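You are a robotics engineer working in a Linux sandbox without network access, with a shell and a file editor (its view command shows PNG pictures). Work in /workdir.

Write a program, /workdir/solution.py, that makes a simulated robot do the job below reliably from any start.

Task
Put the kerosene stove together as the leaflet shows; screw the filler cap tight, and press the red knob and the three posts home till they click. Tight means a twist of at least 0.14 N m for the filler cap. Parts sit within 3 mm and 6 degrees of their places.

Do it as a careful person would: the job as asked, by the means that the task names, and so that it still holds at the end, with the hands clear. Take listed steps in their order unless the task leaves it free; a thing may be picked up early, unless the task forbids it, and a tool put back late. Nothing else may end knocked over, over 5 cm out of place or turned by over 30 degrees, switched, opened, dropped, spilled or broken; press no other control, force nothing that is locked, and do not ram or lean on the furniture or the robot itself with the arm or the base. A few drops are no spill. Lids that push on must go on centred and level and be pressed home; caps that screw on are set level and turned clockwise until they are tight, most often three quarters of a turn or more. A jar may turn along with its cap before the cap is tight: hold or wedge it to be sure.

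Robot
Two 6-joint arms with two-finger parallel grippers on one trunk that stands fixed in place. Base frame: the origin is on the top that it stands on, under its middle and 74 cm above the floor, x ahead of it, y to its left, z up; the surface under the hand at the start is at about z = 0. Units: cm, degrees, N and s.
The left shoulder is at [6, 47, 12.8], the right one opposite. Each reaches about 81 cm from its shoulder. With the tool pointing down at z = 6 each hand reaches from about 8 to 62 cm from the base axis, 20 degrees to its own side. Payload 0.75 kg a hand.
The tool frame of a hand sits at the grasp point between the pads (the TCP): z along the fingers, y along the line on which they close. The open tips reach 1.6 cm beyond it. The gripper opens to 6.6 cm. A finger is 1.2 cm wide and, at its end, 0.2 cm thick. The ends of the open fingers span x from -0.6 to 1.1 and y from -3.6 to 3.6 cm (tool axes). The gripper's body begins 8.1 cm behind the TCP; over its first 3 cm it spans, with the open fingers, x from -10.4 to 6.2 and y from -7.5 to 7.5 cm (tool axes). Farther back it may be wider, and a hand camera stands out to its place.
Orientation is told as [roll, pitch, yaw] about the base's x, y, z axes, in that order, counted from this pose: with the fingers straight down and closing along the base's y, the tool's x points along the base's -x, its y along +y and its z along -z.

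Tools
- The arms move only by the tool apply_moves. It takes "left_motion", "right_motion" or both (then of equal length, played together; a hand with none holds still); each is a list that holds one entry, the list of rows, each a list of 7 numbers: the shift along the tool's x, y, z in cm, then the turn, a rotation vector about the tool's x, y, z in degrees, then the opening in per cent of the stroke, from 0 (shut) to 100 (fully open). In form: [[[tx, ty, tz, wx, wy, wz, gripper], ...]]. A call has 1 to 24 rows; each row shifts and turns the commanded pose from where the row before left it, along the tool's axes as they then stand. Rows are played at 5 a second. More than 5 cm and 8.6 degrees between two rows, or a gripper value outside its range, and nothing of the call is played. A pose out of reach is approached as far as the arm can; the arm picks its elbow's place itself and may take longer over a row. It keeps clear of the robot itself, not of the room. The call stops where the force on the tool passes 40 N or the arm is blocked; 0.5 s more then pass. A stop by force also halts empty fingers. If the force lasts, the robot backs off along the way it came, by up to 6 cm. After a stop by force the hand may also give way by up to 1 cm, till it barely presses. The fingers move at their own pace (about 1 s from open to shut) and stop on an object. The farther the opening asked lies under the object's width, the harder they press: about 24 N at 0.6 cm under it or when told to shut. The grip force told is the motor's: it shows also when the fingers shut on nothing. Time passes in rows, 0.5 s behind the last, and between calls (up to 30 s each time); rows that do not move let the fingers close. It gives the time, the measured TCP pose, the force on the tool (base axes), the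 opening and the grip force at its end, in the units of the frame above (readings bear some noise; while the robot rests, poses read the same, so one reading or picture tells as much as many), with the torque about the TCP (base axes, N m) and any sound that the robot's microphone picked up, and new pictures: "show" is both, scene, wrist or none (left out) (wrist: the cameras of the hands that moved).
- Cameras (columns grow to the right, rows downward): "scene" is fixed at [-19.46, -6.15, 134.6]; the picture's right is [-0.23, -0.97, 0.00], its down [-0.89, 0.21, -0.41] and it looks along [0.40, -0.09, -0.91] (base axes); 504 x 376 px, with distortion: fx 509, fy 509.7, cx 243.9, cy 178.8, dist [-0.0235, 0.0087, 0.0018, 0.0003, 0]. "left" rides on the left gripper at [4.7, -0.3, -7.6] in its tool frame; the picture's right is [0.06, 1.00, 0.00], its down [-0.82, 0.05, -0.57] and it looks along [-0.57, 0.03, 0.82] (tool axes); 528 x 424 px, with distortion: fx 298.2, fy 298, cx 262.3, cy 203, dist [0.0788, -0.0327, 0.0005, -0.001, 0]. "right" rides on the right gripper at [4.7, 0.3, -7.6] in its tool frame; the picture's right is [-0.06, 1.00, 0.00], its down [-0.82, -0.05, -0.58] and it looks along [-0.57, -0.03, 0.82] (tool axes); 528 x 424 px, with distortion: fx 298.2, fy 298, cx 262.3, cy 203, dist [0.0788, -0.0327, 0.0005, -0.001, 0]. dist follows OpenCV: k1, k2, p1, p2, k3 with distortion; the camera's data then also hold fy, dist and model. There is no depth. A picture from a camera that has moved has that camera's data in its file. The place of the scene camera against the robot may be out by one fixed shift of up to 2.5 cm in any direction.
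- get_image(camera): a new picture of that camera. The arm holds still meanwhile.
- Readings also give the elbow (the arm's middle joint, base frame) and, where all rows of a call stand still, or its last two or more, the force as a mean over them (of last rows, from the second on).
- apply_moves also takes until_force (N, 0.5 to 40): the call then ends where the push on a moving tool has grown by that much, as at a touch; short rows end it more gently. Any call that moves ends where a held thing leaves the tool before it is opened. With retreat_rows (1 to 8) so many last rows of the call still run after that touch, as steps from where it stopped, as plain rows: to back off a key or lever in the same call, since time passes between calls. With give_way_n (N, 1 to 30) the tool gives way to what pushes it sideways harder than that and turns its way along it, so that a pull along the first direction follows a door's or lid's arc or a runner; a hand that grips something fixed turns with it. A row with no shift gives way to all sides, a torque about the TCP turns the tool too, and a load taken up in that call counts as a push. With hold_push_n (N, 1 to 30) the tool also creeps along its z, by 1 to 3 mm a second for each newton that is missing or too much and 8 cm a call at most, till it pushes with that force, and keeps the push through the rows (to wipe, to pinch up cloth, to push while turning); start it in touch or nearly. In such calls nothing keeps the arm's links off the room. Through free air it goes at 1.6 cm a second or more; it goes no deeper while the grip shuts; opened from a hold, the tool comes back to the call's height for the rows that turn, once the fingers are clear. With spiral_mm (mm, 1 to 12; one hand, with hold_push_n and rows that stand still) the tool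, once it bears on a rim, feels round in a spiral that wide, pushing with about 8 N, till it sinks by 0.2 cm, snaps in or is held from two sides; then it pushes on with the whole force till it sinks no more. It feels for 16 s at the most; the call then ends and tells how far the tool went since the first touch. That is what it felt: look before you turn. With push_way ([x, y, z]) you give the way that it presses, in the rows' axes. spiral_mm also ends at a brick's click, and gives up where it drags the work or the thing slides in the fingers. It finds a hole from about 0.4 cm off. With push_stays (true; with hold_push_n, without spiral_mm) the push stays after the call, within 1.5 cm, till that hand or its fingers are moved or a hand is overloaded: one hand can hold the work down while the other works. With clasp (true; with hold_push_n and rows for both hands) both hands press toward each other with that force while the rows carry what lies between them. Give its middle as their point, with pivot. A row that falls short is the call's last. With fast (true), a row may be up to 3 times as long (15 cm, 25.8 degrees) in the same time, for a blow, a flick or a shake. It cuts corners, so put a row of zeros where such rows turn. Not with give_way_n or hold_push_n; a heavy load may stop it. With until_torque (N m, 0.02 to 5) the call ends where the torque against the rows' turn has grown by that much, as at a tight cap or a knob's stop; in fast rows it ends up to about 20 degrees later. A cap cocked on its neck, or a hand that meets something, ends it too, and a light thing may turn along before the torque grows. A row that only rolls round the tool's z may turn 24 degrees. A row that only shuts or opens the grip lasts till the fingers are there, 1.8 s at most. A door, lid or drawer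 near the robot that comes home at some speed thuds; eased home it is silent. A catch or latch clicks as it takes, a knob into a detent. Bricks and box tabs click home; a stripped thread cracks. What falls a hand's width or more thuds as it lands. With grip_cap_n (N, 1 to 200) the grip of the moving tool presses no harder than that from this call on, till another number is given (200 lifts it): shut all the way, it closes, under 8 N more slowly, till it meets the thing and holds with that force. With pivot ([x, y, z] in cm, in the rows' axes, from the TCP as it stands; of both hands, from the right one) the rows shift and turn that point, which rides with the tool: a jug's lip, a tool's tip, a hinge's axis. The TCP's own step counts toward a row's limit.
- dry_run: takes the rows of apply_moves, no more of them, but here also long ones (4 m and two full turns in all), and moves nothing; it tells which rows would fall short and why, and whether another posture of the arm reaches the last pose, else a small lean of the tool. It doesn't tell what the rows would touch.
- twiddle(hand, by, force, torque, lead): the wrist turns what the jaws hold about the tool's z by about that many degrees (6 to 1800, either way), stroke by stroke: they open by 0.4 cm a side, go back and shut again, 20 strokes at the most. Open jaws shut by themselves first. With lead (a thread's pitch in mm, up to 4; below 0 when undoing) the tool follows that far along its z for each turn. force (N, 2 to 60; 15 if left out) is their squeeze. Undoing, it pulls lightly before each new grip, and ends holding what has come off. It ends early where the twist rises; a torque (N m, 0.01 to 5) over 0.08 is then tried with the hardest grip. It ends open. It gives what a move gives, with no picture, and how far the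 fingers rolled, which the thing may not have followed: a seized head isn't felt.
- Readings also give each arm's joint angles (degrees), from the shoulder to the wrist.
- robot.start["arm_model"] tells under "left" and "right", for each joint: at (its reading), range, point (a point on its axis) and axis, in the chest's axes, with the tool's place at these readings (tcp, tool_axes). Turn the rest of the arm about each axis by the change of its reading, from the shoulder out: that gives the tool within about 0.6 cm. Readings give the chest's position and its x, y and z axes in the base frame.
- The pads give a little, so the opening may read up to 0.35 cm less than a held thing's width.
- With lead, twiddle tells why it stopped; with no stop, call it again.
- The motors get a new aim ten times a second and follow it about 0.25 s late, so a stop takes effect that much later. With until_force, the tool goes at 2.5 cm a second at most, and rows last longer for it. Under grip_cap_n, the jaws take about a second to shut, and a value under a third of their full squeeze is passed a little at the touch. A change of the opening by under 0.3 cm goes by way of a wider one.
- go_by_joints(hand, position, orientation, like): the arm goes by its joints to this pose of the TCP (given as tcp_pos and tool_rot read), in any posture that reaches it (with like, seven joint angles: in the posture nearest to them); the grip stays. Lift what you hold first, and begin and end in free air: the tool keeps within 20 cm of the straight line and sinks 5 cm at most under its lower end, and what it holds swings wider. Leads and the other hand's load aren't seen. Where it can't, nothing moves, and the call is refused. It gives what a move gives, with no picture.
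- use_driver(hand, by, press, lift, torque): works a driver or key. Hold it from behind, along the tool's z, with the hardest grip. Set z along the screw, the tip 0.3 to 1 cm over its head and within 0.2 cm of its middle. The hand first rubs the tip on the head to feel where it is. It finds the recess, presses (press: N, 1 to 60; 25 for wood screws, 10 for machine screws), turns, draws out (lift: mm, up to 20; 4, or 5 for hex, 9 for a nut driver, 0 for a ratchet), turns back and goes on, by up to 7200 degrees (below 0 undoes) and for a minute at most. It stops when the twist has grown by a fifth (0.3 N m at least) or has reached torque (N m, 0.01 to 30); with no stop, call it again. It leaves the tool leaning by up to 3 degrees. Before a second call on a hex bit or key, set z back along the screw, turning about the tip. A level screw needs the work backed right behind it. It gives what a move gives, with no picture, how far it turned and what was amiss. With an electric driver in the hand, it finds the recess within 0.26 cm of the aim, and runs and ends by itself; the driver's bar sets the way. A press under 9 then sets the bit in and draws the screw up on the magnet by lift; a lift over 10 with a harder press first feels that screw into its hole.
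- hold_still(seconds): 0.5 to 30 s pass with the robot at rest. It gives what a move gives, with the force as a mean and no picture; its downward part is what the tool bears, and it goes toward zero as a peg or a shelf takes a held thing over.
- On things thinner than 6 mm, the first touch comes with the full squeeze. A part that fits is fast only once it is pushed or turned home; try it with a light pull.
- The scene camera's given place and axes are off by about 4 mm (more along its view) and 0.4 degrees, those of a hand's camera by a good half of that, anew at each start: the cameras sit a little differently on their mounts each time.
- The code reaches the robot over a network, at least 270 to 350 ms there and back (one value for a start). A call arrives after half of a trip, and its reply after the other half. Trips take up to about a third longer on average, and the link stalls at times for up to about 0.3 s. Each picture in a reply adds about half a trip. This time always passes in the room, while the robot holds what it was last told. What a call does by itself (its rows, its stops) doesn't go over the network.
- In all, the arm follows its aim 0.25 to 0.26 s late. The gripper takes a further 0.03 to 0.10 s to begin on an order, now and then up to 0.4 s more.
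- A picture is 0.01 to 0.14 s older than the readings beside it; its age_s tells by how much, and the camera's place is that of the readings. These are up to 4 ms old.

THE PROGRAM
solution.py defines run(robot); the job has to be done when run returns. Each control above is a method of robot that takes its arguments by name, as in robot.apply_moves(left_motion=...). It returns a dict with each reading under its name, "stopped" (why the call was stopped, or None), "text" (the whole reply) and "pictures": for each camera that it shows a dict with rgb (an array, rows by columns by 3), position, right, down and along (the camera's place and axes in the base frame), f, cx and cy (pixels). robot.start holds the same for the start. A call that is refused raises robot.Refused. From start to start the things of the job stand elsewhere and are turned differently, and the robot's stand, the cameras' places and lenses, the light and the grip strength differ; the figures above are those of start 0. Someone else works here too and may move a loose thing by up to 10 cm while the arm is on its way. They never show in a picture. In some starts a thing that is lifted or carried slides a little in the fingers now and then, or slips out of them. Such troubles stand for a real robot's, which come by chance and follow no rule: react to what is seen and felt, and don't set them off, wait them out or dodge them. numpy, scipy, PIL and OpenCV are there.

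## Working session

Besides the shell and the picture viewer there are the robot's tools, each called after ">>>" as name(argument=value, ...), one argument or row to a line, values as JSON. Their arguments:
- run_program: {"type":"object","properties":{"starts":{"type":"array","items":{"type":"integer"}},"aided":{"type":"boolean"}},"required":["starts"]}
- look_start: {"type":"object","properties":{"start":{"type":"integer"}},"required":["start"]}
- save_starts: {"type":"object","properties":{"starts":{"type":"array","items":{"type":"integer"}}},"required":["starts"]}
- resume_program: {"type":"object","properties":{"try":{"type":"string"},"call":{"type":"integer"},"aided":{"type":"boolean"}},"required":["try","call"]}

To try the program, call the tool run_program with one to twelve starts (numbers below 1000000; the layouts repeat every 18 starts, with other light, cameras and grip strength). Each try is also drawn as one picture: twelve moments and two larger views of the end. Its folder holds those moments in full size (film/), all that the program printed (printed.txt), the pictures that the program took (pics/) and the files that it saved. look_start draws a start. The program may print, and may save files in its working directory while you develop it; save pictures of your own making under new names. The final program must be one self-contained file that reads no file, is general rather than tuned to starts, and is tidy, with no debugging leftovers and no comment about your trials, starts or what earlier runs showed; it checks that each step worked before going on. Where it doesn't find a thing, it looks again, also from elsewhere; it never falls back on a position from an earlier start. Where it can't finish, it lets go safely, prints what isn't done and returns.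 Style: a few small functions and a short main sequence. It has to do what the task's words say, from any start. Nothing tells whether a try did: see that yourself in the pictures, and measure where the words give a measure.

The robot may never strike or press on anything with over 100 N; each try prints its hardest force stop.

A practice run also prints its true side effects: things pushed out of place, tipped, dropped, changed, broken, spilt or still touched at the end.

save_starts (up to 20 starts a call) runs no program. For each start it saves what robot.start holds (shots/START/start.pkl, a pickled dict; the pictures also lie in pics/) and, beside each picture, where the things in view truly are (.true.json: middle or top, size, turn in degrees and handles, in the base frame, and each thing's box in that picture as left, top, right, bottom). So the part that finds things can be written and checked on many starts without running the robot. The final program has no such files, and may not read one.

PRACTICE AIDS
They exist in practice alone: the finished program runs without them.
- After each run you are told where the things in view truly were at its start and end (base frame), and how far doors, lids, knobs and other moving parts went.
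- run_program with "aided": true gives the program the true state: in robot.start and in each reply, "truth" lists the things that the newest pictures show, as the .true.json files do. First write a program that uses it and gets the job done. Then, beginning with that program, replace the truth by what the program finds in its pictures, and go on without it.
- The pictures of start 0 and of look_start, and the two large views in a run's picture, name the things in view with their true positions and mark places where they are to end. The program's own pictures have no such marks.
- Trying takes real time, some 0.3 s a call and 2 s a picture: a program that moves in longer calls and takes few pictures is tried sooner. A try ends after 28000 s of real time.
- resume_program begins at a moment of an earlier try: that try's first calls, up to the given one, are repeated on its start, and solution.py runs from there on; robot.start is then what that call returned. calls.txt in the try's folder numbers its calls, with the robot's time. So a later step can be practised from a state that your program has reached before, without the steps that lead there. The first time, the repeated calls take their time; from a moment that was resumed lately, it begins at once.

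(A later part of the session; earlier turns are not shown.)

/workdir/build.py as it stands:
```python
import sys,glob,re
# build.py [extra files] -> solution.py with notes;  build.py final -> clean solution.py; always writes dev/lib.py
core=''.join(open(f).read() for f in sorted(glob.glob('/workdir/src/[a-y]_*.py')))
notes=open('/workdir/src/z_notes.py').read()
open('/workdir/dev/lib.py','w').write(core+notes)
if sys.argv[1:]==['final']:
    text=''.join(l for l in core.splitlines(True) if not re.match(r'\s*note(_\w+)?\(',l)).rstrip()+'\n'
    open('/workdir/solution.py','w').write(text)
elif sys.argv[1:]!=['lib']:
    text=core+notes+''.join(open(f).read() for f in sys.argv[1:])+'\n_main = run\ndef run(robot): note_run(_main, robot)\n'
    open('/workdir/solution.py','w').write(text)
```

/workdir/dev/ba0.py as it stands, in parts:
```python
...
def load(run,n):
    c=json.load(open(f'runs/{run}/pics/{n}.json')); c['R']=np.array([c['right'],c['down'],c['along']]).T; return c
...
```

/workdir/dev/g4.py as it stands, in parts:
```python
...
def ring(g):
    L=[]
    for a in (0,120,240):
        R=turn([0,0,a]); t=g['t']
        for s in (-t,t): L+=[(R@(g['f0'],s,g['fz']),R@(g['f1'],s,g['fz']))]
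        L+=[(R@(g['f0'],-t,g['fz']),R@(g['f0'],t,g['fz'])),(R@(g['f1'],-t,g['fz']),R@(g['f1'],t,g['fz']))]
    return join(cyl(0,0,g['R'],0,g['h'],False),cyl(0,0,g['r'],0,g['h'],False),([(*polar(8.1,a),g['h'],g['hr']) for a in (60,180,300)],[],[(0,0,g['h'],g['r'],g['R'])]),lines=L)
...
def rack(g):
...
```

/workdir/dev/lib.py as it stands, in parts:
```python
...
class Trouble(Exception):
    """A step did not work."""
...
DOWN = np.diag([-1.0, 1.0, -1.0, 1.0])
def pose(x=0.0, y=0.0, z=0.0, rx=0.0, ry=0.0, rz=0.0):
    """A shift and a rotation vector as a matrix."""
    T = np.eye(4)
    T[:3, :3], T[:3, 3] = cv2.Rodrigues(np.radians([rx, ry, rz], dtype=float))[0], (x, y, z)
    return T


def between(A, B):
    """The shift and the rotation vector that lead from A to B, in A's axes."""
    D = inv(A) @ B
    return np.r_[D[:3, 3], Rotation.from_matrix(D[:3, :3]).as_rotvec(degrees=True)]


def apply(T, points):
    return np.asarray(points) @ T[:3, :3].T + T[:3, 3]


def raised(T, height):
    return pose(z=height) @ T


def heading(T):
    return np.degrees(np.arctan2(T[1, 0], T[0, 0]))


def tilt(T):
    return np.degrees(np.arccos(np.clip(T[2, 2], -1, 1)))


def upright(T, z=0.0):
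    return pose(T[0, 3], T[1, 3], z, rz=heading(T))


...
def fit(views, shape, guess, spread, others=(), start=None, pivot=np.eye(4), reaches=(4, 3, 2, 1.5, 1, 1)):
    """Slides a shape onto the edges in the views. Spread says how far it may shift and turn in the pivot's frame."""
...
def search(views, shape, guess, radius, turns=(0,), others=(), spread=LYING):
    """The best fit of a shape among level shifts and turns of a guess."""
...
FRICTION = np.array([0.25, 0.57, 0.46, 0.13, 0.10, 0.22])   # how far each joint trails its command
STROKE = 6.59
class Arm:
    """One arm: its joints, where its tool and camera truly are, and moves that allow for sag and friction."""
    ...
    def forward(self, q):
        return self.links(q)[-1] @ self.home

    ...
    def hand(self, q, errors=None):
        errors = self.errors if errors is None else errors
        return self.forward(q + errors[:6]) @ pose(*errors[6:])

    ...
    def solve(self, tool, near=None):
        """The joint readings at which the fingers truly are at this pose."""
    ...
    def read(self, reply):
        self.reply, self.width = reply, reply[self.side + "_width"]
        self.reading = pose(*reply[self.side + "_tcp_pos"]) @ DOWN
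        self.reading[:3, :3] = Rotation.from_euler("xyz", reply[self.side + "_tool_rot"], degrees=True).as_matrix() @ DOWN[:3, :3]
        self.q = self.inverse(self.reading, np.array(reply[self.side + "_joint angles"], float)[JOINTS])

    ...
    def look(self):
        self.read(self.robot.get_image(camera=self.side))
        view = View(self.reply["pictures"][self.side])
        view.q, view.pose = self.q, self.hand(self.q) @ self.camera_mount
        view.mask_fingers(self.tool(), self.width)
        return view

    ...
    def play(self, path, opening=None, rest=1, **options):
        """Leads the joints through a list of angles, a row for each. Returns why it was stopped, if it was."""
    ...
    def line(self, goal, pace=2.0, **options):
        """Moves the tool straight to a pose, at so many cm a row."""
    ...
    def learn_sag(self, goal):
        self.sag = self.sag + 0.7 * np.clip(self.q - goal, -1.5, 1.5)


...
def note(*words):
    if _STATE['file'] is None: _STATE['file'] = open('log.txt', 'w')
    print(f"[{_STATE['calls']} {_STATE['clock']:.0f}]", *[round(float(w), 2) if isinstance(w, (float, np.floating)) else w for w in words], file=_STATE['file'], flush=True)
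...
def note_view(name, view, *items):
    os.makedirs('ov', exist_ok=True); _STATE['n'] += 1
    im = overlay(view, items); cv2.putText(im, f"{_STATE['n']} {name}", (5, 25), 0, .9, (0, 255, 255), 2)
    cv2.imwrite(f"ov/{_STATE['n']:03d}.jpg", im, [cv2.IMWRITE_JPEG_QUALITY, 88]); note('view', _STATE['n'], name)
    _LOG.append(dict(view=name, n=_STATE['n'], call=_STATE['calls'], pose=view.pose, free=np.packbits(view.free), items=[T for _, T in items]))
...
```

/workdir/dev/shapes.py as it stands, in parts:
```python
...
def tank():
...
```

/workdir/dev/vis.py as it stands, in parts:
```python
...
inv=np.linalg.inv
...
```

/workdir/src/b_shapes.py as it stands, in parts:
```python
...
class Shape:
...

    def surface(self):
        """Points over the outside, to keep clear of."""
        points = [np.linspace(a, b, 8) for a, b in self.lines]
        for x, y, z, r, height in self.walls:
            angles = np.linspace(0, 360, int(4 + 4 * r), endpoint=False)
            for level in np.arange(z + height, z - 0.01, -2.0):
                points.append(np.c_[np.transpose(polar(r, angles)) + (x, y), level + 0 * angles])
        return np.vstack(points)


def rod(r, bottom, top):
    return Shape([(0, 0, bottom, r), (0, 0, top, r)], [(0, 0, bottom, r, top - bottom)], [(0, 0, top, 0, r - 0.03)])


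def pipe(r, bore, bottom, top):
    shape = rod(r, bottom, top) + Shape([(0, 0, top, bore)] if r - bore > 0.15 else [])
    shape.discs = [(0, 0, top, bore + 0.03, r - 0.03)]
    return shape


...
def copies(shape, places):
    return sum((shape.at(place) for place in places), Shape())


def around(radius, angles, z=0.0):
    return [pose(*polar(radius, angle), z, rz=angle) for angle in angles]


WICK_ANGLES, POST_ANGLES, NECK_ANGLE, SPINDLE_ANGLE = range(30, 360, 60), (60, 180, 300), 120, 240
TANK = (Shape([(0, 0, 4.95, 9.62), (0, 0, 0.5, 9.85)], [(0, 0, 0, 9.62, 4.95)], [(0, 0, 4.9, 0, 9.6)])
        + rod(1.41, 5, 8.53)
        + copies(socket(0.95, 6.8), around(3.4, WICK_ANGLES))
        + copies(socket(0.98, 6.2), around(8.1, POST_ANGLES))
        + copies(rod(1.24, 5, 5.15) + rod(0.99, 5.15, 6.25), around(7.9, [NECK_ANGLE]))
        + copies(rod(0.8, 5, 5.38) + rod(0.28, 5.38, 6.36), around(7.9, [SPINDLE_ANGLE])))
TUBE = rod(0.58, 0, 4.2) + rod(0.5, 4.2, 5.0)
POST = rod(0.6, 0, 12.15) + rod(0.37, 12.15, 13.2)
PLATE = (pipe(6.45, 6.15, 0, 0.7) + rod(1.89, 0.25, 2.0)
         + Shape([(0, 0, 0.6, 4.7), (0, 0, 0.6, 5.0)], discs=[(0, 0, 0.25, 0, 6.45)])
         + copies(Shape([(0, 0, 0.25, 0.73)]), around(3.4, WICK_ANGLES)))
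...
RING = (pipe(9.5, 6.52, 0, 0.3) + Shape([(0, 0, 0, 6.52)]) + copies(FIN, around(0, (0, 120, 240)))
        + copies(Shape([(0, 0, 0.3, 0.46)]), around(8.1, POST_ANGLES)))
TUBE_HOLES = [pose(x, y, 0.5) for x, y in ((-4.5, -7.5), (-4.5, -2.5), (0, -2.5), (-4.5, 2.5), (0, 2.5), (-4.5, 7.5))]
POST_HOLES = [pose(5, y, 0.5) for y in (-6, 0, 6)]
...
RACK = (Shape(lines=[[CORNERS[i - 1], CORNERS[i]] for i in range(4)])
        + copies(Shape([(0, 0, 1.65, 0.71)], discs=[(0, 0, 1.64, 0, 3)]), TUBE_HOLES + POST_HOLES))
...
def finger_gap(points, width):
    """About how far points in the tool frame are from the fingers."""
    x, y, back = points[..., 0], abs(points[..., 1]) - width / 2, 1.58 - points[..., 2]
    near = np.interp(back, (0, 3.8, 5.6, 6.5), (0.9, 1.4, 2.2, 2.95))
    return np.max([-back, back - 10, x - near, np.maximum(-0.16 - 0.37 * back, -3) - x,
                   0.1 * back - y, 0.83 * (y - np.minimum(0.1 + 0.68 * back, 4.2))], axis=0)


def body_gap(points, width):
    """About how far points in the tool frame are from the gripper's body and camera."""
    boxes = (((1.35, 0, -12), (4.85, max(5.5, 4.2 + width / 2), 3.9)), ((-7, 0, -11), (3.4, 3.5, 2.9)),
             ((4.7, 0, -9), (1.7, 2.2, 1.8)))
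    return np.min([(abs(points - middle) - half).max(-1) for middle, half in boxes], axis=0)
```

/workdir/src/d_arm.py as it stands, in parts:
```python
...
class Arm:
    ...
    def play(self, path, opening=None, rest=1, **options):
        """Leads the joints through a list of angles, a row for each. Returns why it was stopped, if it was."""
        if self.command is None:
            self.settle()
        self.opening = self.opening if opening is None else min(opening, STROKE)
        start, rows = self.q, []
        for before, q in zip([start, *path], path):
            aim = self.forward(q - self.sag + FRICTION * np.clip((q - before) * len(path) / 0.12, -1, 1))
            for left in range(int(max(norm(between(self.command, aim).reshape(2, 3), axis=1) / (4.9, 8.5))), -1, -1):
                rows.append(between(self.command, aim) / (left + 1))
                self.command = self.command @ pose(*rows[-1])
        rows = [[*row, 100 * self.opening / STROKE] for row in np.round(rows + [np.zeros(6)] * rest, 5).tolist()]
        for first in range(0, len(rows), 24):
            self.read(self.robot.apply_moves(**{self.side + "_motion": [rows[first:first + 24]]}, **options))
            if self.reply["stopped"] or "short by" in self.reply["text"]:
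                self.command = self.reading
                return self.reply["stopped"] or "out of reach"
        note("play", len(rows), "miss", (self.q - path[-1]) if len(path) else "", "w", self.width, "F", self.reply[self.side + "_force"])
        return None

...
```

View /workdir/v/a.png

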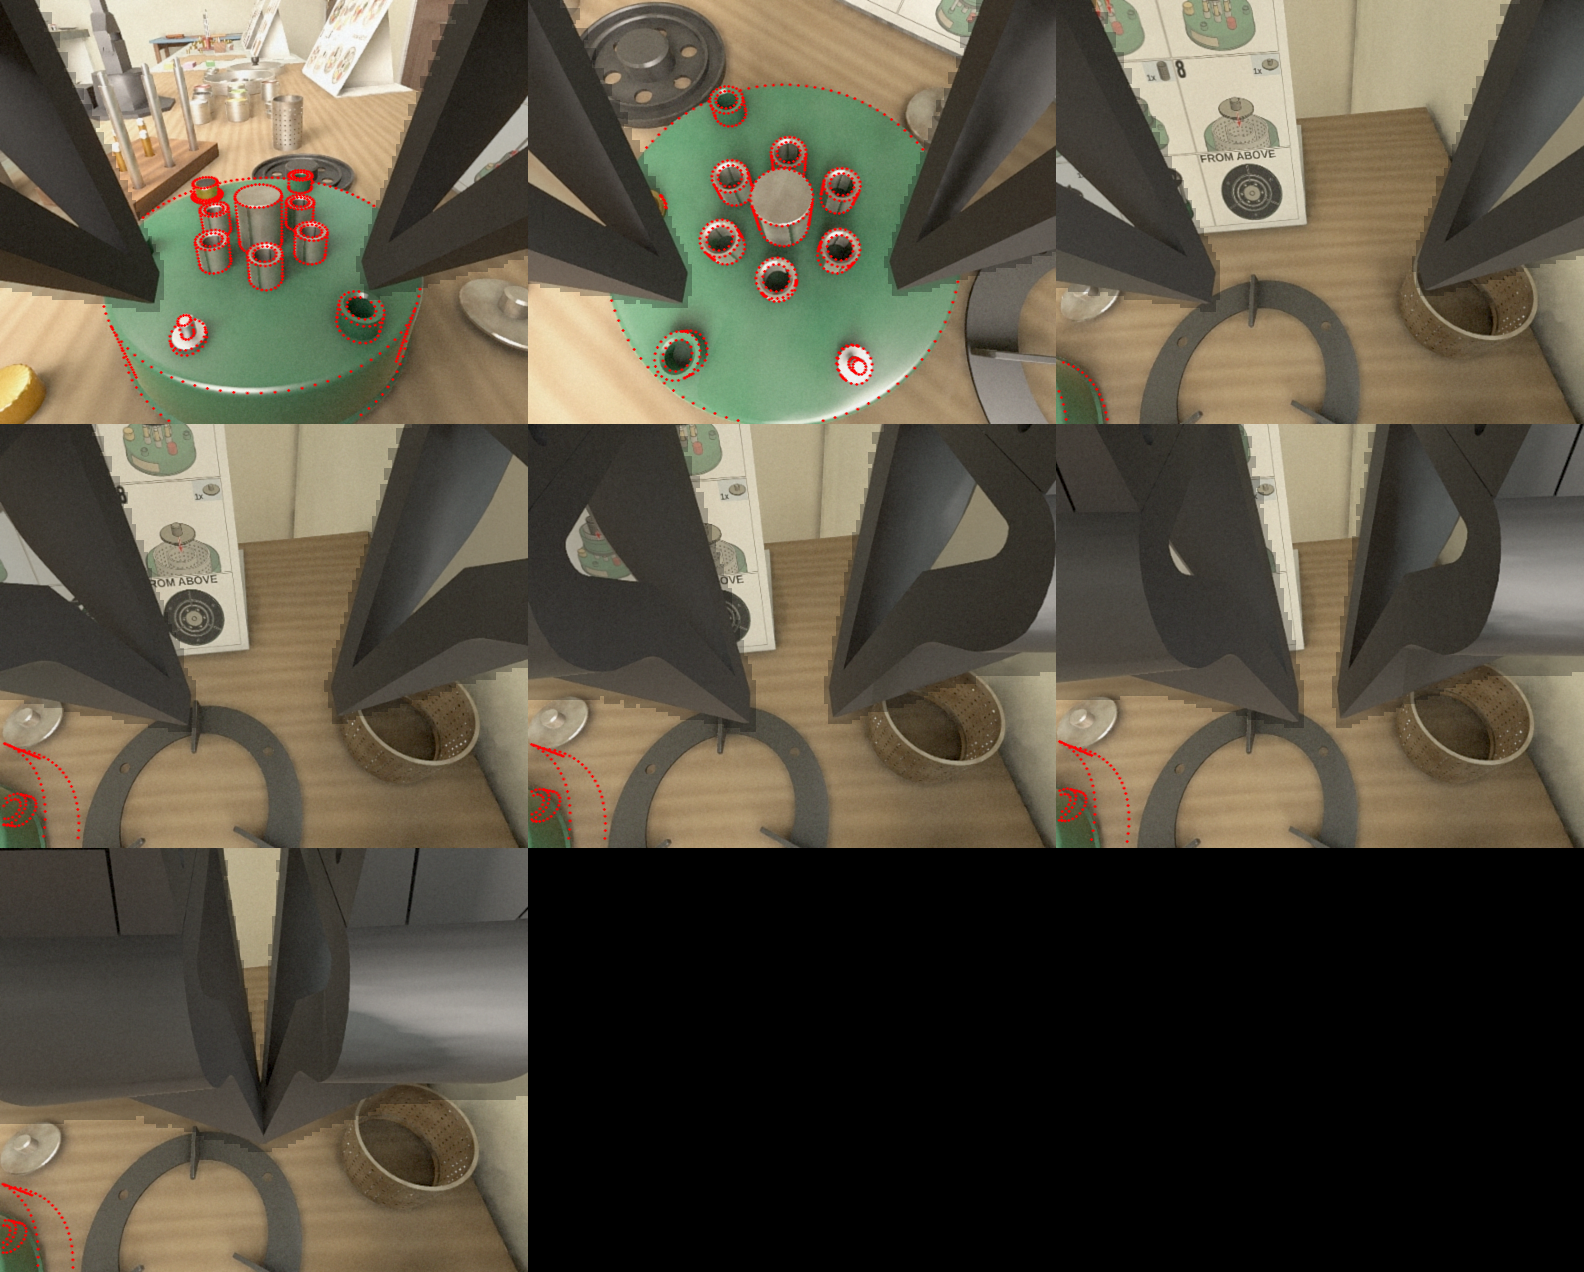

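```bash
cd /workdir/src
cat > e_parts.py <<'E'
# ---------------------------------------------------------------- parts

@dataclass(eq=False)
class Part:
    name: str
    shape: Shape
    seat: np.ndarray = None     # its place, in the tank's frame
    depth: float = 0.0          # from the first touch down to the seat
    width: float = 0.0          # between the fingers
    level: float = 0.0          # of the pads' middle, above the part's foot
    offset: float = 0.0         # of the grip from the part's axis
    phase: float = 0.0          # the turn from the part's y axis to the line on which the fingers close
    symmetry: int = 0           # the least turn that leaves it the same; 0 where it is round
    hole: np.ndarray = None     # its place in the rack
    pose: np.ndarray = None
    fitted: bool = False


def all_parts():
    """The parts in the leaflet's order."""
    return [Part("knob", rod(1.3, 0, 2.0), *around(7.9, [SPINDLE_ANGLE], 5.4), 1.0, 2.6, 1.25),
            Part("cap", rod(1.4, 0, 1.8), *around(7.9, [NECK_ANGLE], 5.5), 0.75, 2.8, 1.25),
            *(Part("tube", TUBE, seat, 1.5, 1.2, 3.7) for seat in around(3.4, WICK_ANGLES, 5.3)),
            Part("plate", PLATE, pose(z=8.6), 1.8, 3.8, 1.5, phase=30, symmetry=60),
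            Part("shield", pipe(6.0, 5.9, 0, 6), pose(z=8.85), 0.5, 0.1, 5.3, offset=5.95),
            Part("wide sleeve", pipe(4.6, 4.32, 0, 7.2), pose(z=8.85), 0.5, 0.3, 6.5, offset=4.46),
            Part("narrow sleeve", pipe(2.4, 2.12, 0, 7.2), pose(z=8.85), 1.75, 4.8, 6.8),
            Part("spreader", rod(2.8, 0.6, 0.9) + rod(0.79, 0.9, 2.4), pose(z=15.45), 0.6, 1.6, 2.05),
            *(Part("post", POST, seat, 1.0, 1.2, 11.1) for seat in around(8.1, POST_ANGLES, 5.2)),
            Part("ring", RING, pose(z=17.35), 1.1, 5.1, 1.5, offset=6.75, phase=-90, symmetry=120)]


class Job:
    """What is known of the table, and the arms that work on it."""

    def __init__(self, robot):
        self.robot, self.right, self.left = robot, Arm(robot, "right"), Arm(robot, "left")
        self.tank, self.rack, self.parts = Part("tank", TANK), Part("rack", RACK), all_parts()
        for name, holes in (("tube", TUBE_HOLES), ("post", POST_HOLES)):
            for part, hole in zip([part for part in self.parts if part.name == name], holes):
                part.hole = hole
        self.fence = np.zeros((0, 3))

    def stove(self):
        return sum((part.shape.at(part.seat) for part in self.parts if part.fitted), TANK)

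    def full_rack(self, without=None):
        return sum((part.shape.at(part.hole) for part in self.parts if part.hole is not None and part is not without), RACK)

    def things(self, without=None):
        """Shape and pose of all that stands on the table."""
        loose = [(part.shape, part.pose) for part in self.parts if part.hole is None and not part.fitted and part is not without]
        return [(shape, T) for shape, T in [(self.stove(), self.tank.pose), (self.full_rack(without), self.rack.pose), *loose]
                if T is not None]

    def obstacles(self, without=None):
        fixed = copies(rod(7, 0, 16), [pose(*arm.points[0, :2]) for arm in (self.right, self.left)]) + rod(5, 0, 40)
        return np.vstack([self.fence, fixed.surface(), *(apply(T, shape.surface()) for shape, T in self.things(without))])

    def fence_in(self):
        """Keeps the hands over the ground that the parts take up: walls and the leaflet stand beyond it."""
        points = np.vstack([apply(T, shape.surface()) for shape, T in self.things()])
        far, right = points[:, 0].max() + 3, points[:, 1].min() - 2
        self.fence = np.array([(far + 0.2 * z, y, z) for y in range(-75, 40, 4) for z in range(2, 35, 4)]
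                              + [(x, right, z) for x in range(0, 65, 4) for z in range(2, 45, 4)])


E
cat > f_plan.py <<'E'
# ---------------------------------------------------------------- planning

PAD = pose(0.3, 0, 0.8)     # the middle of the pads, in the tool frame


def clearance(arm, q, width, obstacles, load=None):
    """How far the arm, and its load (a part and its pose in the tool frame), are from the obstacles."""
    tool, links = arm.tool(q), arm.links(q)
    local = apply(inv(tool), obstacles)
    local = local[norm(local, axis=1) < 26]
    gaps = [body_gap(local, width), 2.5 * finger_gap(local, width)]
    elbow, wrist = apply(links[2], arm.points[2]), apply(links[4], arm.points[4])
    for a, b in (((arm.points[1] + elbow) / 2, elbow), (elbow, wrist), (wrist, apply(tool, (0, 0, -13)))):
        along = np.clip((obstacles - a) @ (b - a) / norm(b - a) ** 2, 0, 1)
        gaps.append(norm(obstacles - a - np.outer(along, b - a), axis=1) - 3.5)
    if load:
        radius, top = load[0].shape.size()
        local = apply(inv(load[1]), local)
        gaps.append(np.maximum(norm(local[:, :2], axis=1) - radius, abs(local[:, 2] - top / 2) - top / 2))
    return min(np.min(gap, initial=9) for gap in gaps)


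def strain(arm, tool, width, obstacles):
    """How awkward it is to work at a pose: near things, stretched, folded or twisted."""
    try:
        q = arm.solve(tool)
        elbow = min(q[2], arm.solve(raised(tool, 4), q)[2])
    except Trouble:
        return np.inf
    gap = clearance(arm, q, width, obstacles)
    bends = np.maximum([(60 - elbow) / 20, (q[2] - 145) / 10, (35 - q[4]) / 15, (abs(q[5]) - 130) / 25], 0)
    return np.inf if gap < 0 or elbow < 24 else 12 * np.exp(-gap / 0.9) + bends @ bends + abs(q[5]) / 200


def gape(part):
    return min(part.width + 1.8, STROKE)


def grips(part):
    """Poses of the tool in the part's frame, with what each one's lean costs."""
    for lean, flip in product((0, 8, 16, 24, 32, 40), (0, 180) if part.offset else (0,)):
        at = pose(rz=part.phase) @ pose(0, part.offset, part.level, rz=flip)
        yield at @ pose(ry=-lean) @ DOWN @ inv(PAD), ((lean - 8) / 20) ** 2


def best_turn(arm, part, place, grip, width, obstacles):
    """The least strain, and the pose of the part that gives it, among those that look the same."""
    poses = [place @ pose(rz=angle) for angle in range(0, 360, part.symmetry or 15)]
    return min(((strain(arm, T @ grip, width, obstacles), T) for T in poses), key=lambda option: option[0])


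def choose_grip(job, arm, part, goal):
    """The easiest way to take a part from where it is to a goal: its cost, the grip and the part's pose."""
    obstacles, options = job.obstacles(part), []
    for grip, cost in grips(part):
        take, start = best_turn(arm, part, part.pose, grip, gape(part), obstacles)
        put = best_turn(arm, part, goal, grip, part.width + 0.7, obstacles)[0] if take < np.inf else 0
        options.append((cost + take + put, grip, start))
    return min(options, key=lambda option: option[0])


def travel(job, arm, tool, load=None, opening=None):
    """Goes to a pose by the joints, the shoulder lifting the arm over what stands between."""
    goal, obstacles, options = arm.solve(tool), job.obstacles(load and load[0]), []
    for lift in range(0, 43, 6):
        way = np.linspace(0, 1, 201)[:, None]
        hump = np.clip(np.minimum(way, 1 - way) / 0.25, 0, 1)
        progress = (1 - np.cos(np.pi * np.clip(1.25 * way - 0.125, 0, 1))) / 2
        path = arm.q + (goal - arm.q) * progress - hump * (0, lift, 0, 0, 0, 0)
        rows = np.r_[0, np.cumsum(norm(np.diff(path, axis=0) / (4.5, 4.5, 6, 8, 7, 8), axis=1))]
        even = np.linspace(0, rows[-1], int(rows[-1]) + 3)[1:]
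        path = np.transpose([np.interp(even, rows, angles) for angles in path.T])
        gaps = np.array([clearance(arm, q, max(arm.opening, opening or 0), obstacles, load) for q in path])
        options.append((np.exp(-gaps).sum() + lift / 30, gaps.min(), list(path)))
    _, gap, path = min(options, key=lambda option: option[0])
    note("travel", [round(o[0], 1) for o in options], "gap", gap)
    if gap < 0:
        raise Trouble("there is no clear way")
    if arm.play(path, opening, until_force=None):
        raise Trouble("the arm was stopped on its way")
    arm.learn_sag(goal)


E
python3 - <<'E'
import re
s=open('/workdir/src/b_shapes.py').read()
s=s.replace('''    def surface(self):''','''    def size(self):
        """The radius and the height of an upright cylinder round it."""
        return max(np.hypot(x, y) + r for x, y, _, r in self.rings), max(ring[2] for ring in self.rings)

    def surface(self):''')
open('/workdir/src/b_shapes.py','w').write(s)
s=open('/workdir/src/f_plan.py').read().replace(', until_force=None','')
open('/workdir/src/f_plan.py','w').write(s)
E
cat > g_calibrate.py <<'E'
# ---------------------------------------------------------------- calibration

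def camera_at(arm, target, distance, azimuth, lean, roll=0.0):
    """The tool's pose from which the camera sees a point, just beyond the fingertips. Azimuth 0 leans to the shoulder."""
    x, y = np.subtract(target[:2], arm.points[0, :2])
    T = pose(*target, rz=np.degrees(np.arctan2(y, x)) + azimuth) @ pose(ry=-lean) @ pose(rx=roll) @ DOWN
    return T @ pose(*(distance * np.array([0.42, 0, -0.91]) - (4.7, 0, -7.6)))


def adjust(arm, thing, sightings):
    """Finds the arm's errors, and the pose of a thing, that best explain the sightings of it."""
    scale = np.r_[[1.5] * 6, [0.3] * 3, [2.0] * 3, 3, 3, 10]
    floor = np.diag(np.square([0.03, 0.03, 0.05, 0.12, 0.12, 0.12]))
    roots = [np.linalg.cholesky(inv(inv(weight + 1e-3 * np.eye(6)) + floor)).T for _, _, weight in sightings]

    def place(x):
        return thing.pose @ pose(x[12], x[13], rz=x[14])

    def misses(y):
        x = y * scale
        seen = [root @ between(arm.hand(q, x[:12]) @ arm.camera_mount @ T, place(x)) for (q, T, _), root in zip(sightings, roots)]
        return np.r_[np.ravel(seen), y]
    found = least_squares(misses, np.r_[arm.errors, 0, 0, 0] / scale, loss="soft_l1", f_scale=2)
    arm.errors, thing.pose = found.x[:12] * scale[:12], place(found.x * scale)
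    note("adjust", arm.errors, thing.pose[:2, 3], heading(thing.pose), "rms", np.sqrt(np.mean(found.fun[:-15] ** 2)))


def calibrate(job, arm, thing, standpoints):
    """Looks at a thing from several sides to learn how far the arm truly is from its readings."""
    sightings = []
    for standpoint in standpoints:
        travel(job, arm, camera_at(arm, apply(thing.pose, (0, 0, 5)), *standpoint), opening=STROKE)
        view = arm.look()
        first = len(sightings) < 2
        found = search([view], thing.shape, thing.pose, 6 if first else 3, (-6, -2, 2, 6) if first else (-3, 0, 3),
                       spread=(1.5, 1.5, 1.5, 4, 4, 4))
        found = fit([view], thing.shape, found.pose, (1.5, 1.5, 1.5, 4, 4, 4))
        note_view(f"cal {found.score:.2f}", view, (thing.shape, found.pose))
        if found.score > 0.42:
            sightings.append((view.q, inv(view.pose) @ found.pose, found.weight))
            adjust(arm, thing, sightings)
    if len(sightings) < len(standpoints) - 2:
        raise Trouble(f"the {thing.name} was not seen clearly")


TANK_VIEWS = [(30, -40, -10, 0), (24, -75, 5, 18), (20, -30, 25, 0), (22, 10, -15, -15),
              (28, 30, 20, 15), (20, 80, 0, -18), (19, 60, 25, 0), (20, 0, 0, 10)]


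E
cat > h_handle.py <<'E'
# ---------------------------------------------------------------- picking and placing

def backed_off(tool, distance):
    way = np.array([0, 0, 1]) - tool[:3, 2]
    return pose(*distance * way / norm(way)) @ tool


def grasp(job, arm, part, goal):
    """Takes a part so that it can be put down at the goal. Returns its pose in the tool frame."""
    if part.hole is not None:
        part.pose = job.rack.pose @ part.hole
    cost, grip, part.pose = choose_grip(job, arm, part, goal)
    note("grasp", part.name, "cost", cost, "lean", 180 - tilt(grip), "heading", heading(part.pose), part.pose[:3, 3])
    travel(job, arm, backed_off(part.pose @ grip, 6), opening=STROKE)
    view = arm.look()
    if part.hole is not None:
        found = search([view], job.full_rack(), job.rack.pose, 1.5, (-3, 0, 3))
        job.rack.pose = upright(found.pose)
        part.pose = found.pose @ part.hole @ pose(rz=heading(part.pose) - heading(found.pose))
        note("rack", found.score, found.points, found.pose[:3, 3], heading(found.pose))
        found = fit([view], part.shape, part.pose, (0.05, 0.05, 0.03, 1.5, 1.5, 0.1), [(job.full_rack(part), found.pose)])
    else:
        found = search([view], part.shape, part.pose, 1.5, (-8, -4, 0, 4, 8) if part.symmetry else (0,), job.things(part))
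    note("found", found.score, found.points, between(part.pose, found.pose))
    note_view(f"pre {part.name} {found.score:.2f}", view, (part.shape, found.pose), *job.things(part)[:2])
    part.pose = found.pose
    tool = upright(part.pose, part.pose[2, 3]) @ grip
    arm.line(backed_off(tool, 3), opening=gape(part))
    arm.line(tool, pace=1)
    note("at grip", between(tool, arm.tool()))
    held = inv(arm.tool()) @ part.pose
    arm.play([arm.q], opening=0, rest=4)
    note("closed", arm.width, arm.reply[arm.side + "_grip_force"], "moved", between(inv(held), inv(part.pose) @ arm.tool()))
    held = pose(y=-apply(held, apply(grip @ PAD, (0, 0, 0)))[1]) @ held
    part.hole = None
    arm.line(raised(arm.tool(), 4), pace=1.5)
    return held


def measure_load(arm, view, part, held, others=()):
    """The pose of the held part in the tool frame, from the picture."""
    tool = arm.tool()
    found = fit([view], part.shape, tool @ held, (0.15, 0.08, 0.15, 1.5, 3, 2), others, pivot=inv(held) @ PAD, reaches=(6, 4, 3, 2, 1.5, 1, 1))
    note("load", found.score, found.points, between(PAD, inv(tool) @ found.pose @ inv(held) @ PAD))
    return inv(tool) @ found.pose


def trim(arm, held, goal):
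    """Brings the held part over the goal by the wrist alone, whose joints have the least friction."""
    for _ in range(3):
        def miss(q):
            now = arm.tool(q) @ held
            return np.r_[(goal - now)[:2, 3], 0.05 * between(now, goal)[5]]
        note("trim", miss(arm.q), "tilt", between(goal, arm.tool() @ held)[3:5], "z", (arm.tool() @ held - goal)[2, 3])
        if norm(miss(arm.q)) < 0.05:
            break
        slopes = np.transpose([miss(arm.q) - miss(arm.q + step) for step in np.eye(6)[3:]])
        step = np.linalg.solve(slopes.T @ slopes + 1e-4 * np.eye(3), slopes.T @ miss(arm.q))
        arm.play([arm.q + np.r_[0, 0, 0, np.clip(step, -2, 2)]])


def hover(job, arm, part, held):
    """Brings the held part to just above its place. Returns the place and the part's pose in the tool frame."""
    _, seat = best_turn(arm, part, job.tank.pose @ part.seat, inv(held), part.width + 0.7, job.obstacles(part))
    local = inv(job.tank.pose) @ seat
    top = job.stove().size()[1]
    travel(job, arm, raised(seat, max(top + 1.5 - seat[2, 3], part.depth + 3)) @ inv(held), (part, held))
    for gap in (2.0, 0.6):
        goal = raised(seat, part.depth + gap) @ inv(held)
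        arm.line(goal)
        arm.learn_sag(arm.solve(goal, arm.q))
        view = arm.look()
        held = measure_load(arm, view, part, held, [(job.stove(), job.tank.pose)])
        found = search([view], job.stove(), job.tank.pose, 0.6, others=[(part.shape, arm.tool() @ held)], spread=(0.2, 0.2, 0.06, 0.15, 0.15, 1))
        note("tank", found.score, found.points, between(job.tank.pose, found.pose))
        note_view(f"hover {part.name} {found.score:.2f}", view, (part.shape, arm.tool() @ held), (job.stove(), found.pose))
        seat, job.tank.pose = found.pose @ local, upright(found.pose)
    trim(arm, held, seat)
    return seat, held


E
cd /workdir; cat > dev/x1.py <<'E'
HINT={4:dict(cap=(18.6,-24),knob=(24,-31.4)),9:dict(cap=(18.7,-25.8),knob=(21.2,-38.2)),6:dict(cap=(14.6,-35.6),knob=(23.5,-51.6)),12:dict(cap=(22.1,-45.6),knob=(20.3,-52))}
def from_truth(job):
    import json,glob
    seed=int(os.getcwd().split('start')[-1])%18
    T=json.load(open(f'/workdir/shots/{seed}/pics/000_scene.true.json')); T=T if isinstance(T,list) else T.get('things',T)
    names={'stove tank':'tank','burner plate':'plate','heat shield':'shield','flame spreader':'spreader','pot ring':'ring'}
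    for t in T:
        n=names.get(t['name'],t['name'])
        for p in [job.tank]+job.parts:
            if p.name==n: p.pose=pose(*t['centre'][:2],rz=t['yaw']+90)
    for p in job.parts:
        if p.name in HINT.get(seed,{}): p.pose=pose(*HINT[seed][p.name])
    po=[t for t in T if t['name']=='steel post']
    job.rack.pose=pose(*np.mean([t['centre'][:2] for t in po],0),rz=po[0]['yaw']-90)@pose(-5)
    job.fence_in()
def where(arm,held,seat,tag): note(tag,'rel',between(seat,arm.tool()@held),'F',arm.reply['right_force'],'w',arm.width,'over',(arm.forward(arm.q)-arm.command)[:3,3])
def run(robot):
    job=Job(robot); from_truth(job); arm=job.right
    calibrate(job,arm,job.tank,TANK_VIEWS)
    for part in job.parts[:4]:
        held=grasp(job,arm,part,job.tank.pose@part.seat)
        seat,held=hover(job,arm,part,held)
        where(arm,held,seat,'hover')
        T0=arm.tool(); z0=(T0@held-seat)[2,3]; q=arm.q
        zs=np.arange(z0-.3,{'knob':-1.9,'cap':-.3}.get(part.name,-1),-.3)
        for z in zs:
            goal=arm.solve(raised(T0,z-z0),q)
            c=arm.forward(goal-arm.sag+FRICTION*np.clip((goal-q)/.12,-1,1)); q=goal
            arm.read(robot.apply_moves(right_motion=[[[*map(float,between(arm.command,c)),0]]])); arm.command=c
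            where(arm,held,seat,f'down {z:.2f}')
            if arm.reply['stopped']: arm.command=arm.reading; break
        view=arm.look(); note_view('pressed',view,(part.shape,arm.tool()@held),(job.stove(),job.tank.pose))
        arm.play([arm.q]); where(arm,held,seat,'relaxed')
        if part.name=='cap':
            arm.read(robot.twiddle(hand='right',by=720,force=15,torque=.2,lead=3)); arm.command=None
            where(arm,held,seat,'twiddled')
        arm.play([arm.q],opening=part.width+1,rest=3); where(arm,held,seat,'opened')
        arm.line(raised(arm.tool(),3)); arm.line(raised(arm.tool(),3),opening=STROKE)
        view=arm.look(); f=search([view],job.stove(),job.tank.pose,1,(-4,0,4),[(part.shape,seat)])
        note('tank after',f.score,between(job.tank.pose,f.pose)); job.tank.pose=upright(f.pose)
        g=fit([view],part.shape,f.pose@part.seat,(.03,.03,.5,1,1,1),[(job.stove(),f.pose)],reaches=(8,6,4,3,2,1,1))
        note('part after',g.score,between(f.pose@part.seat,g.pose)); note_view('after',view,(part.shape,g.pose),(job.stove(),f.pose))
        part.fitted=True
E
python3 build.py dev/x1.py; cd dev; cat > t3.py <<'E'
from lib import *
exec(open('x1.py').read())
class R: pass
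for s in (4,9,6,12,0,7,16,17,13):
    r=R(); r.start=pickle.load(open(f'/workdir/shots/{s}/start.pkl','rb')); os.makedirs(f'/tmp/start{s}',exist_ok=True); os.chdir(f'/tmp/start{s}')
    job=Job(r); from_truth(job); arm=job.right; out=[]; t=time.time()
    if s==4:
        for v in TANK_VIEWS: T=camera_at(arm,apply(job.tank.pose,(0,0,5)),*v); q=arm.solve(T); print(T[:3,3],q,clearance(arm,q,6.6,job.obstacles()))
    for p in job.parts:
        if p.hole is not None: p.pose=job.rack.pose@p.hole
        if p.pose is not None:
            c,g,T=choose_grip(job,arm,p,job.tank.pose@p.seat); out.append(f"{p.name[:3]} {c:.1f}/{180-tilt(g):.0f}/{heading(T@g@DOWN):.0f}")
        p.hole=None; p.fitted=True
    print(s,round(time.time()-t),*out,sep=' | ')
E
python3 t3.py
```

```text
[ 28.67 -18.54  25.77] [ 47.31   6.64  77.19   6.7  103.82  41.38] 8.09085990514432
[ 25.16 -18.83  18.02] [ 56.7  -14.06 116.79  -3.47  58.92  85.11] 9.0
[ 25.51 -20.3   13.04] [ 63.66 -11.84 125.87 -23.29  50.68  59.03] 9.0
[ 29.61 -17.33  17.76] [ 58.81  14.97  82.98 -14.67  97.35  -0.18] 7.030436376560152
[ 34.71 -31.26  18.81] [ 15.03  -3.21 105.14  24.48  83.4  -68.74] 9.0
[ 32.62 -22.93  15.08] [ 44.17  -8.35 116.67  -2.84  53.84 -81.59] 9.0
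[ 35.08 -24.76  12.4 ] [ 25.13   2.59 110.94  27.28  65.39 -93.27] 8.274126103409017
[ 31.83 -21.96  15.44] [ 38.63   3.55 100.94  10.12  77.29 -10.86] 8.503680998910527
4 | 12 | kno 1.4/8/45 | cap 1.7/8/60 | tub 5.0/32/110 | tub 2.3/0/110 | tub 4.5/24/-40 | tub 2.3/16/35 | tub 4.5/24/-10 | tub 4.0/24/50 | pla 4.5/8/31 | shi 0.1/8/-6 | wid 2.7/8/4 | nar 9.3/40/68 | spr 2.2/24/67 | pos 0.2/8/65 | pos 0.5/8/65 | pos 1.2/24/65 | rin 0.6/8/-30
9 | 12 | kno 2.2/0/30 | cap 1.6/8/60 | tub 0.8/8/79 | tub 2.1/0/169 | tub 3.5/24/-11 | tub 1.6/16/49 | tub 3.7/32/4 | tub 3.5/24/64 | pla 5.6/16/33 | shi 0.3/0/-30 | wid 2.4/8/-12 | nar inf/0/150 | spr 2.1/24/69 | pos 0.4/8/34 | pos 0.8/16/64 | pos 2.0/32/64 | rin 0.6/8/-30
6 | 11 | kno 2.3/8/-120 | cap 6.6/24/165 | tub 0.9/8/93 | tub 2.1/16/63 | tub 3.4/24/3 | tub 1.6/16/63 | tub 3.4/24/3 | tub 2.8/0/78 | pla 3.6/8/37 | shi 0.1/8/-30 | wid 2.5/8/-7 | nar 5.0/16/37 | spr 2.4/8/73 | pos 0.4/8/48 | pos 0.3/8/63 | pos 0.5/8/63 | rin 0.5/8/-31
12 | 12 | kno 4.8/24/-135 | cap 2.9/0/0 | tub 0.7/8/88 | tub 2.3/16/43 | tub 4.1/24/-17 | tub 1.9/16/58 | tub 3.9/24/-2 | tub 2.8/8/73 | pla 3.8/8/86 | shi 0.1/8/-33 | wid 2.5/8/-14 | nar 3.1/16/81 | spr 2.3/24/61 | pos 0.3/8/58 | pos 0.3/8/73 | pos 0.5/8/73 | rin 0.5/8/-28
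0 | 11 | tub 0.7/8/85 | tub 2.3/16/40 | tub 4.0/32/-5 | tub 2.2/24/40 | tub 4.9/32/25 | tub 4.2/32/70 | pla 7.1/24/33 | shi 0.1/8/-13 | wid 2.5/8/1 | nar inf/0/-149 | spr 2.2/24/63 | pos 0.3/8/55 | pos 1.2/24/70 | pos 2.5/32/70 | rin 0.5/8/-24
7 | 11 | tub 1.2/8/98 | tub 2.1/0/158 | tub 4.2/24/8 | tub 1.8/16/38 | tub 4.7/24/23 | tub 3.9/32/68 | pla 5.1/16/83 | shi 0.3/0/-22 | wid 2.4/8/-7 | nar inf/0/-163 | spr 2.3/24/71 | pos 0.2/8/68 | pos 0.7/16/68 | pos 1.4/24/68 | rin 0.6/8/-30
16 | 11 | tub 1.2/8/86 | tub 2.2/0/146 | tub 3.9/24/-34 | tub 2.1/16/56 | tub 4.5/32/-4 | tub 3.9/32/41 | pla 6.5/16/26 | shi 0.4/0/-17 | wid 3.0/8/22 | nar inf/0/167 | spr 1.1/8/103 | pos 0.3/8/56 | pos 0.5/8/71 | pos 1.2/24/71 | rin 0.6/8/-30
17 | 11 | tub 1.0/8/126 | tub 2.2/16/96 | tub 3.8/24/66 | tub 1.7/16/96 | tub 4.4/24/81 | tub 3.9/16/126 | pla 5.2/16/35 | shi 0.2/0/-15 | wid 2.6/8/7 | nar 7.2/32/51 | spr 2.3/24/64 | pos 0.4/8/81 | pos 0.9/16/81 | pos 1.6/24/81 | rin 0.6/8/-30
13 | 10 | tub 2.3/8/91 | tub 2.3/0/121 | tub 5.3/24/16 | tub 2.2/8/76 | tub 4.1/24/1 | tub 4.2/16/76 | pla 5.1/16/30 | shi 0.2/0/-15 | wid 2.9/16/-2 | nar inf/0/-143 | spr 1.4/8/77 | pos 0.2/8/61 | pos 0.5/8/76 | pos 1.2/24/76 | rin 0.6/8/-30
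```

>>> run_program(
  starts=[4,9],
  aided=true,
)

```text
start 4: the program ran to its end; ended at 5 s after 3 calls; force stops 0; side effects: none; picture: runs/006_start4/film.png
truly, at the start (base frame, cm): stove tank middle [33.0, -18.0, 4.3], turned -90.0 degrees; burner plate middle [39.6, 0.9, 1.0], turned -89.0 degrees; narrow sleeve middle [39.7, 13.3, 3.6], turned 83.0 degrees; wide sleeve middle [43.5, -58.7, 3.6], turned 79.0 degrees; heat shield middle [27.3, -56.7, 3.0], turned 99.0 degrees; flame spreader middle [48.4, -22.3, 1.2], turned 82.0 degrees; pot ring middle [38.7, -39.4, 1.2], turned -90.0 degrees; steel post middle [25.3, 8.9, 7.2], turned 65.0 degrees; steel post middle [22.8, 3.5, 7.2], turned 65.0 degrees; steel post middle [20.2, -1.9, 7.2], turned 65.0 degrees; filler cap middle [18.6, -24.0, 0.9], turned 65.0 degrees; wick knob middle [24.0, -31.4, 1.0], turned 110.0 degrees; cinnamon cup middle [40.7, 47.5, 2.0], turned 90.0 degrees; coriander cup middle [32.3, 47.2, 2.0], turned 90.0 degrees; cardamom cup middle [32.7, 39.2, 2.0], turned 90.0 degrees; cup lid middle [41.0, 39.3, 0.6], turned 90.0 degrees
truly, at the end (base frame, cm): stove tank middle [33.0, -18.0, 4.3], turned -90.0 degrees; burner plate middle [39.6, 0.9, 1.0], turned -89.0 degrees; narrow sleeve middle [39.7, 13.3, 3.6], turned 83.0 degrees; wide sleeve middle [43.5, -58.7, 3.6], turned 79.0 degrees; heat shield middle [27.3, -56.7, 3.0], turned 99.0 degrees; flame spreader middle [48.4, -22.3, 1.2], turned 82.0 degrees; pot ring middle [38.7, -39.4, 1.2], turned -90.0 degrees; steel post middle [25.3, 8.9, 7.2], turned 65.0 degrees; steel post middle [22.8, 3.5, 7.2], turned 65.0 degrees; steel post middle [20.2, -1.9, 7.2], turned 65.0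 degrees; filler cap middle [18.6, -24.0, 0.9], turned 65.0 degrees; wick knob middle [24.0, -31.4, 1.0], turned 110.0 degrees; cinnamon cup middle [40.7, 47.5, 2.0], turned 90.0 degrees; coriander cup middle [32.3, 47.2, 2.0], turned 90.0 degrees; cardamom cup middle [32.7, 39.2, 2.0], turned 90.0 degrees; cup lid middle [41.0, 39.3, 0.6], turned 90.0 degrees
77, in note_run
    try: main(Spy(robot))
         ~~~~^^^^^^^^^^^^
  File "solution.py", line 799, in run
    calibrate(job,arm,job.tank,TANK_VIEWS)
    ~~~~~~~~~^^^^^^^^^^^^^^^^^^^^^^^^^^^^^
  File "solution.py", line 647, in calibrate
    view = arm.look()
  File "solution.py", line 420, in look
    self.read(self.robot.get_image(camera=self.side))
    ~~~~~~~~~^^^^^^^^^^^^^^^^^^^^^^^^^^^^^^^^^^^^^^^^
  File "solution.py", line 407, in read
    self.reply, self.width = reply, reply[self.side + "_width"]
                                    ~~~~~^^^^^^^^^^^^^^^^^^^^^^
KeyError: 'right_width'

start 9: the program ran to its end; ended at 6 s after 3 calls; force stops 0; side effects: none; picture: runs/006_start9/film.png
truly, at the start (base frame, cm): stove tank middle [33.0, -18.0, 4.3], turned -90.0 degrees; wick tube middle [24.0, 12.9, 3.1], turned 79.0 degrees; wick tube middle [27.5, 7.2, 3.1], turned 79.0 degrees; wick tube middle [26.6, 2.2, 3.1], turned 79.0 degrees; burner plate middle [45.0, 0.3, 1.0], turned -87.0 degrees; narrow sleeve middle [44.7, 14.7, 3.6], turned 60.0 degrees; wide sleeve middle [39.9, -57.9, 3.6], turned 78.0 degrees; heat shield middle [22.1, -55.6, 3.0], turned 120.0 degrees; flame spreader middle [48.6, -23.6, 1.2], turned 69.0 degrees; pot ring middle [39.5, -40.0, 1.2], turned -90.0 degrees; steel post middle [33.1, 9.7, 7.2], turned 79.0 degrees; steel post middle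 [32.0, 3.8, 7.2], turned 79.0 degrees; steel post middle [30.9, -2.1, 7.2], turned 79.0 degrees; filler cap middle [18.7, -25.8, 0.9], turned 99.0 degrees; wick knob middle [21.2, -38.2, 1.0], turned 78.0 degrees; cinnamon cup middle [40.7, 47.5, 2.0], turned 90.0 degrees
truly, at the end (base frame, cm): stove tank middle [33.0, -18.0, 4.3], turned -90.0 degrees; wick tube middle [24.0, 12.9, 3.1], turned 79.0 degrees; wick tube middle [22.2, 3.1, 3.1], turned 79.0 degrees; wick tube middle [21.3, -1.8, 3.1], turned 79.0 degrees; wick tube middle [27.5, 7.2, 3.1], turned 79.0 degrees; wick tube middle [26.6, 2.2, 3.1], turned 79.0 degrees; burner plate middle [45.0, 0.3, 1.0], turned -87.0 degrees; narrow sleeve middle [44.7, 14.7, 3.6], turned 60.0 degrees; wide sleeve middle [39.9, -57.9, 3.6], turned 78.0 degrees; heat shield middle [22.1, -55.6, 3.0], turned 120.0 degrees; flame spreader middle [48.6, -23.6, 1.2], turned 69.0 degrees; pot ring middle [39.5, -40.0, 1.2], turned -90.0 degrees; steel post middle [33.1, 9.7, 7.2], turned 79.0 degrees; steel post middle [32.0, 3.8, 7.2], turned 79.0 degrees; steel post middle [30.9, -2.1, 7.2], turned 79.0 degrees; filler cap middle [18.7, -25.8, 0.9], turned 99.0 degrees
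77, in note_run
    try: main(Spy(robot))
         ~~~~^^^^^^^^^^^^
  File "solution.py", line 799, in run
    calibrate(job,arm,job.tank,TANK_VIEWS)
    ~~~~~~~~~^^^^^^^^^^^^^^^^^^^^^^^^^^^^^
  File "solution.py", line 647, in calibrate
    view = arm.look()
  File "solution.py", line 420, in look
    self.read(self.robot.get_image(camera=self.side))
    ~~~~~~~~~^^^^^^^^^^^^^^^^^^^^^^^^^^^^^^^^^^^^^^^^
  File "solution.py", line 407, in read
    self.reply, self.width = reply, reply[self.side + "_width"]
                                    ~~~~~^^^^^^^^^^^^^^^^^^^^^^
KeyError: 'right_width'
```

```bash
cd /workdir; python3 - <<'E'
s=open('src/d_arm.py').read()
s=s.replace("self.read(self.robot.get_image(camera=self.side))",'self.play([], show="wrist")')
s=s.replace('''        note("play", len(rows), "miss", (self.q - path[-1]) if len(path) else "", "w", self.width, "F", self.reply[self.side + "_force"])
''','''        note_play(self, rows, path)
''')
open('src/d_arm.py','w').write(s)
s=open('src/z_notes.py').read()
s+='''def note_play(arm, rows, path):
    if len(path): note("   play", len(rows), "miss", arm.q - path[-1], "cm", (arm.forward(arm.q) - arm.forward(path[-1]))[:3, 3], "w", arm.width, "F", arm.reply[arm.side + "_force"])
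'''
open('src/z_notes.py','w').write(s)
E
python3 build.py dev/x1.py; wc -l src/*
```

```text
   66 src/a_geometry.py
  133 src/b_shapes.py
  135 src/c_pictures.py
  130 src/d_arm.py
   67 src/e_parts.py
   83 src/f_plan.py
   49 src/g_calibrate.py
   81 src/h_handle.py
   38 src/z_notes.py
  782 total
```

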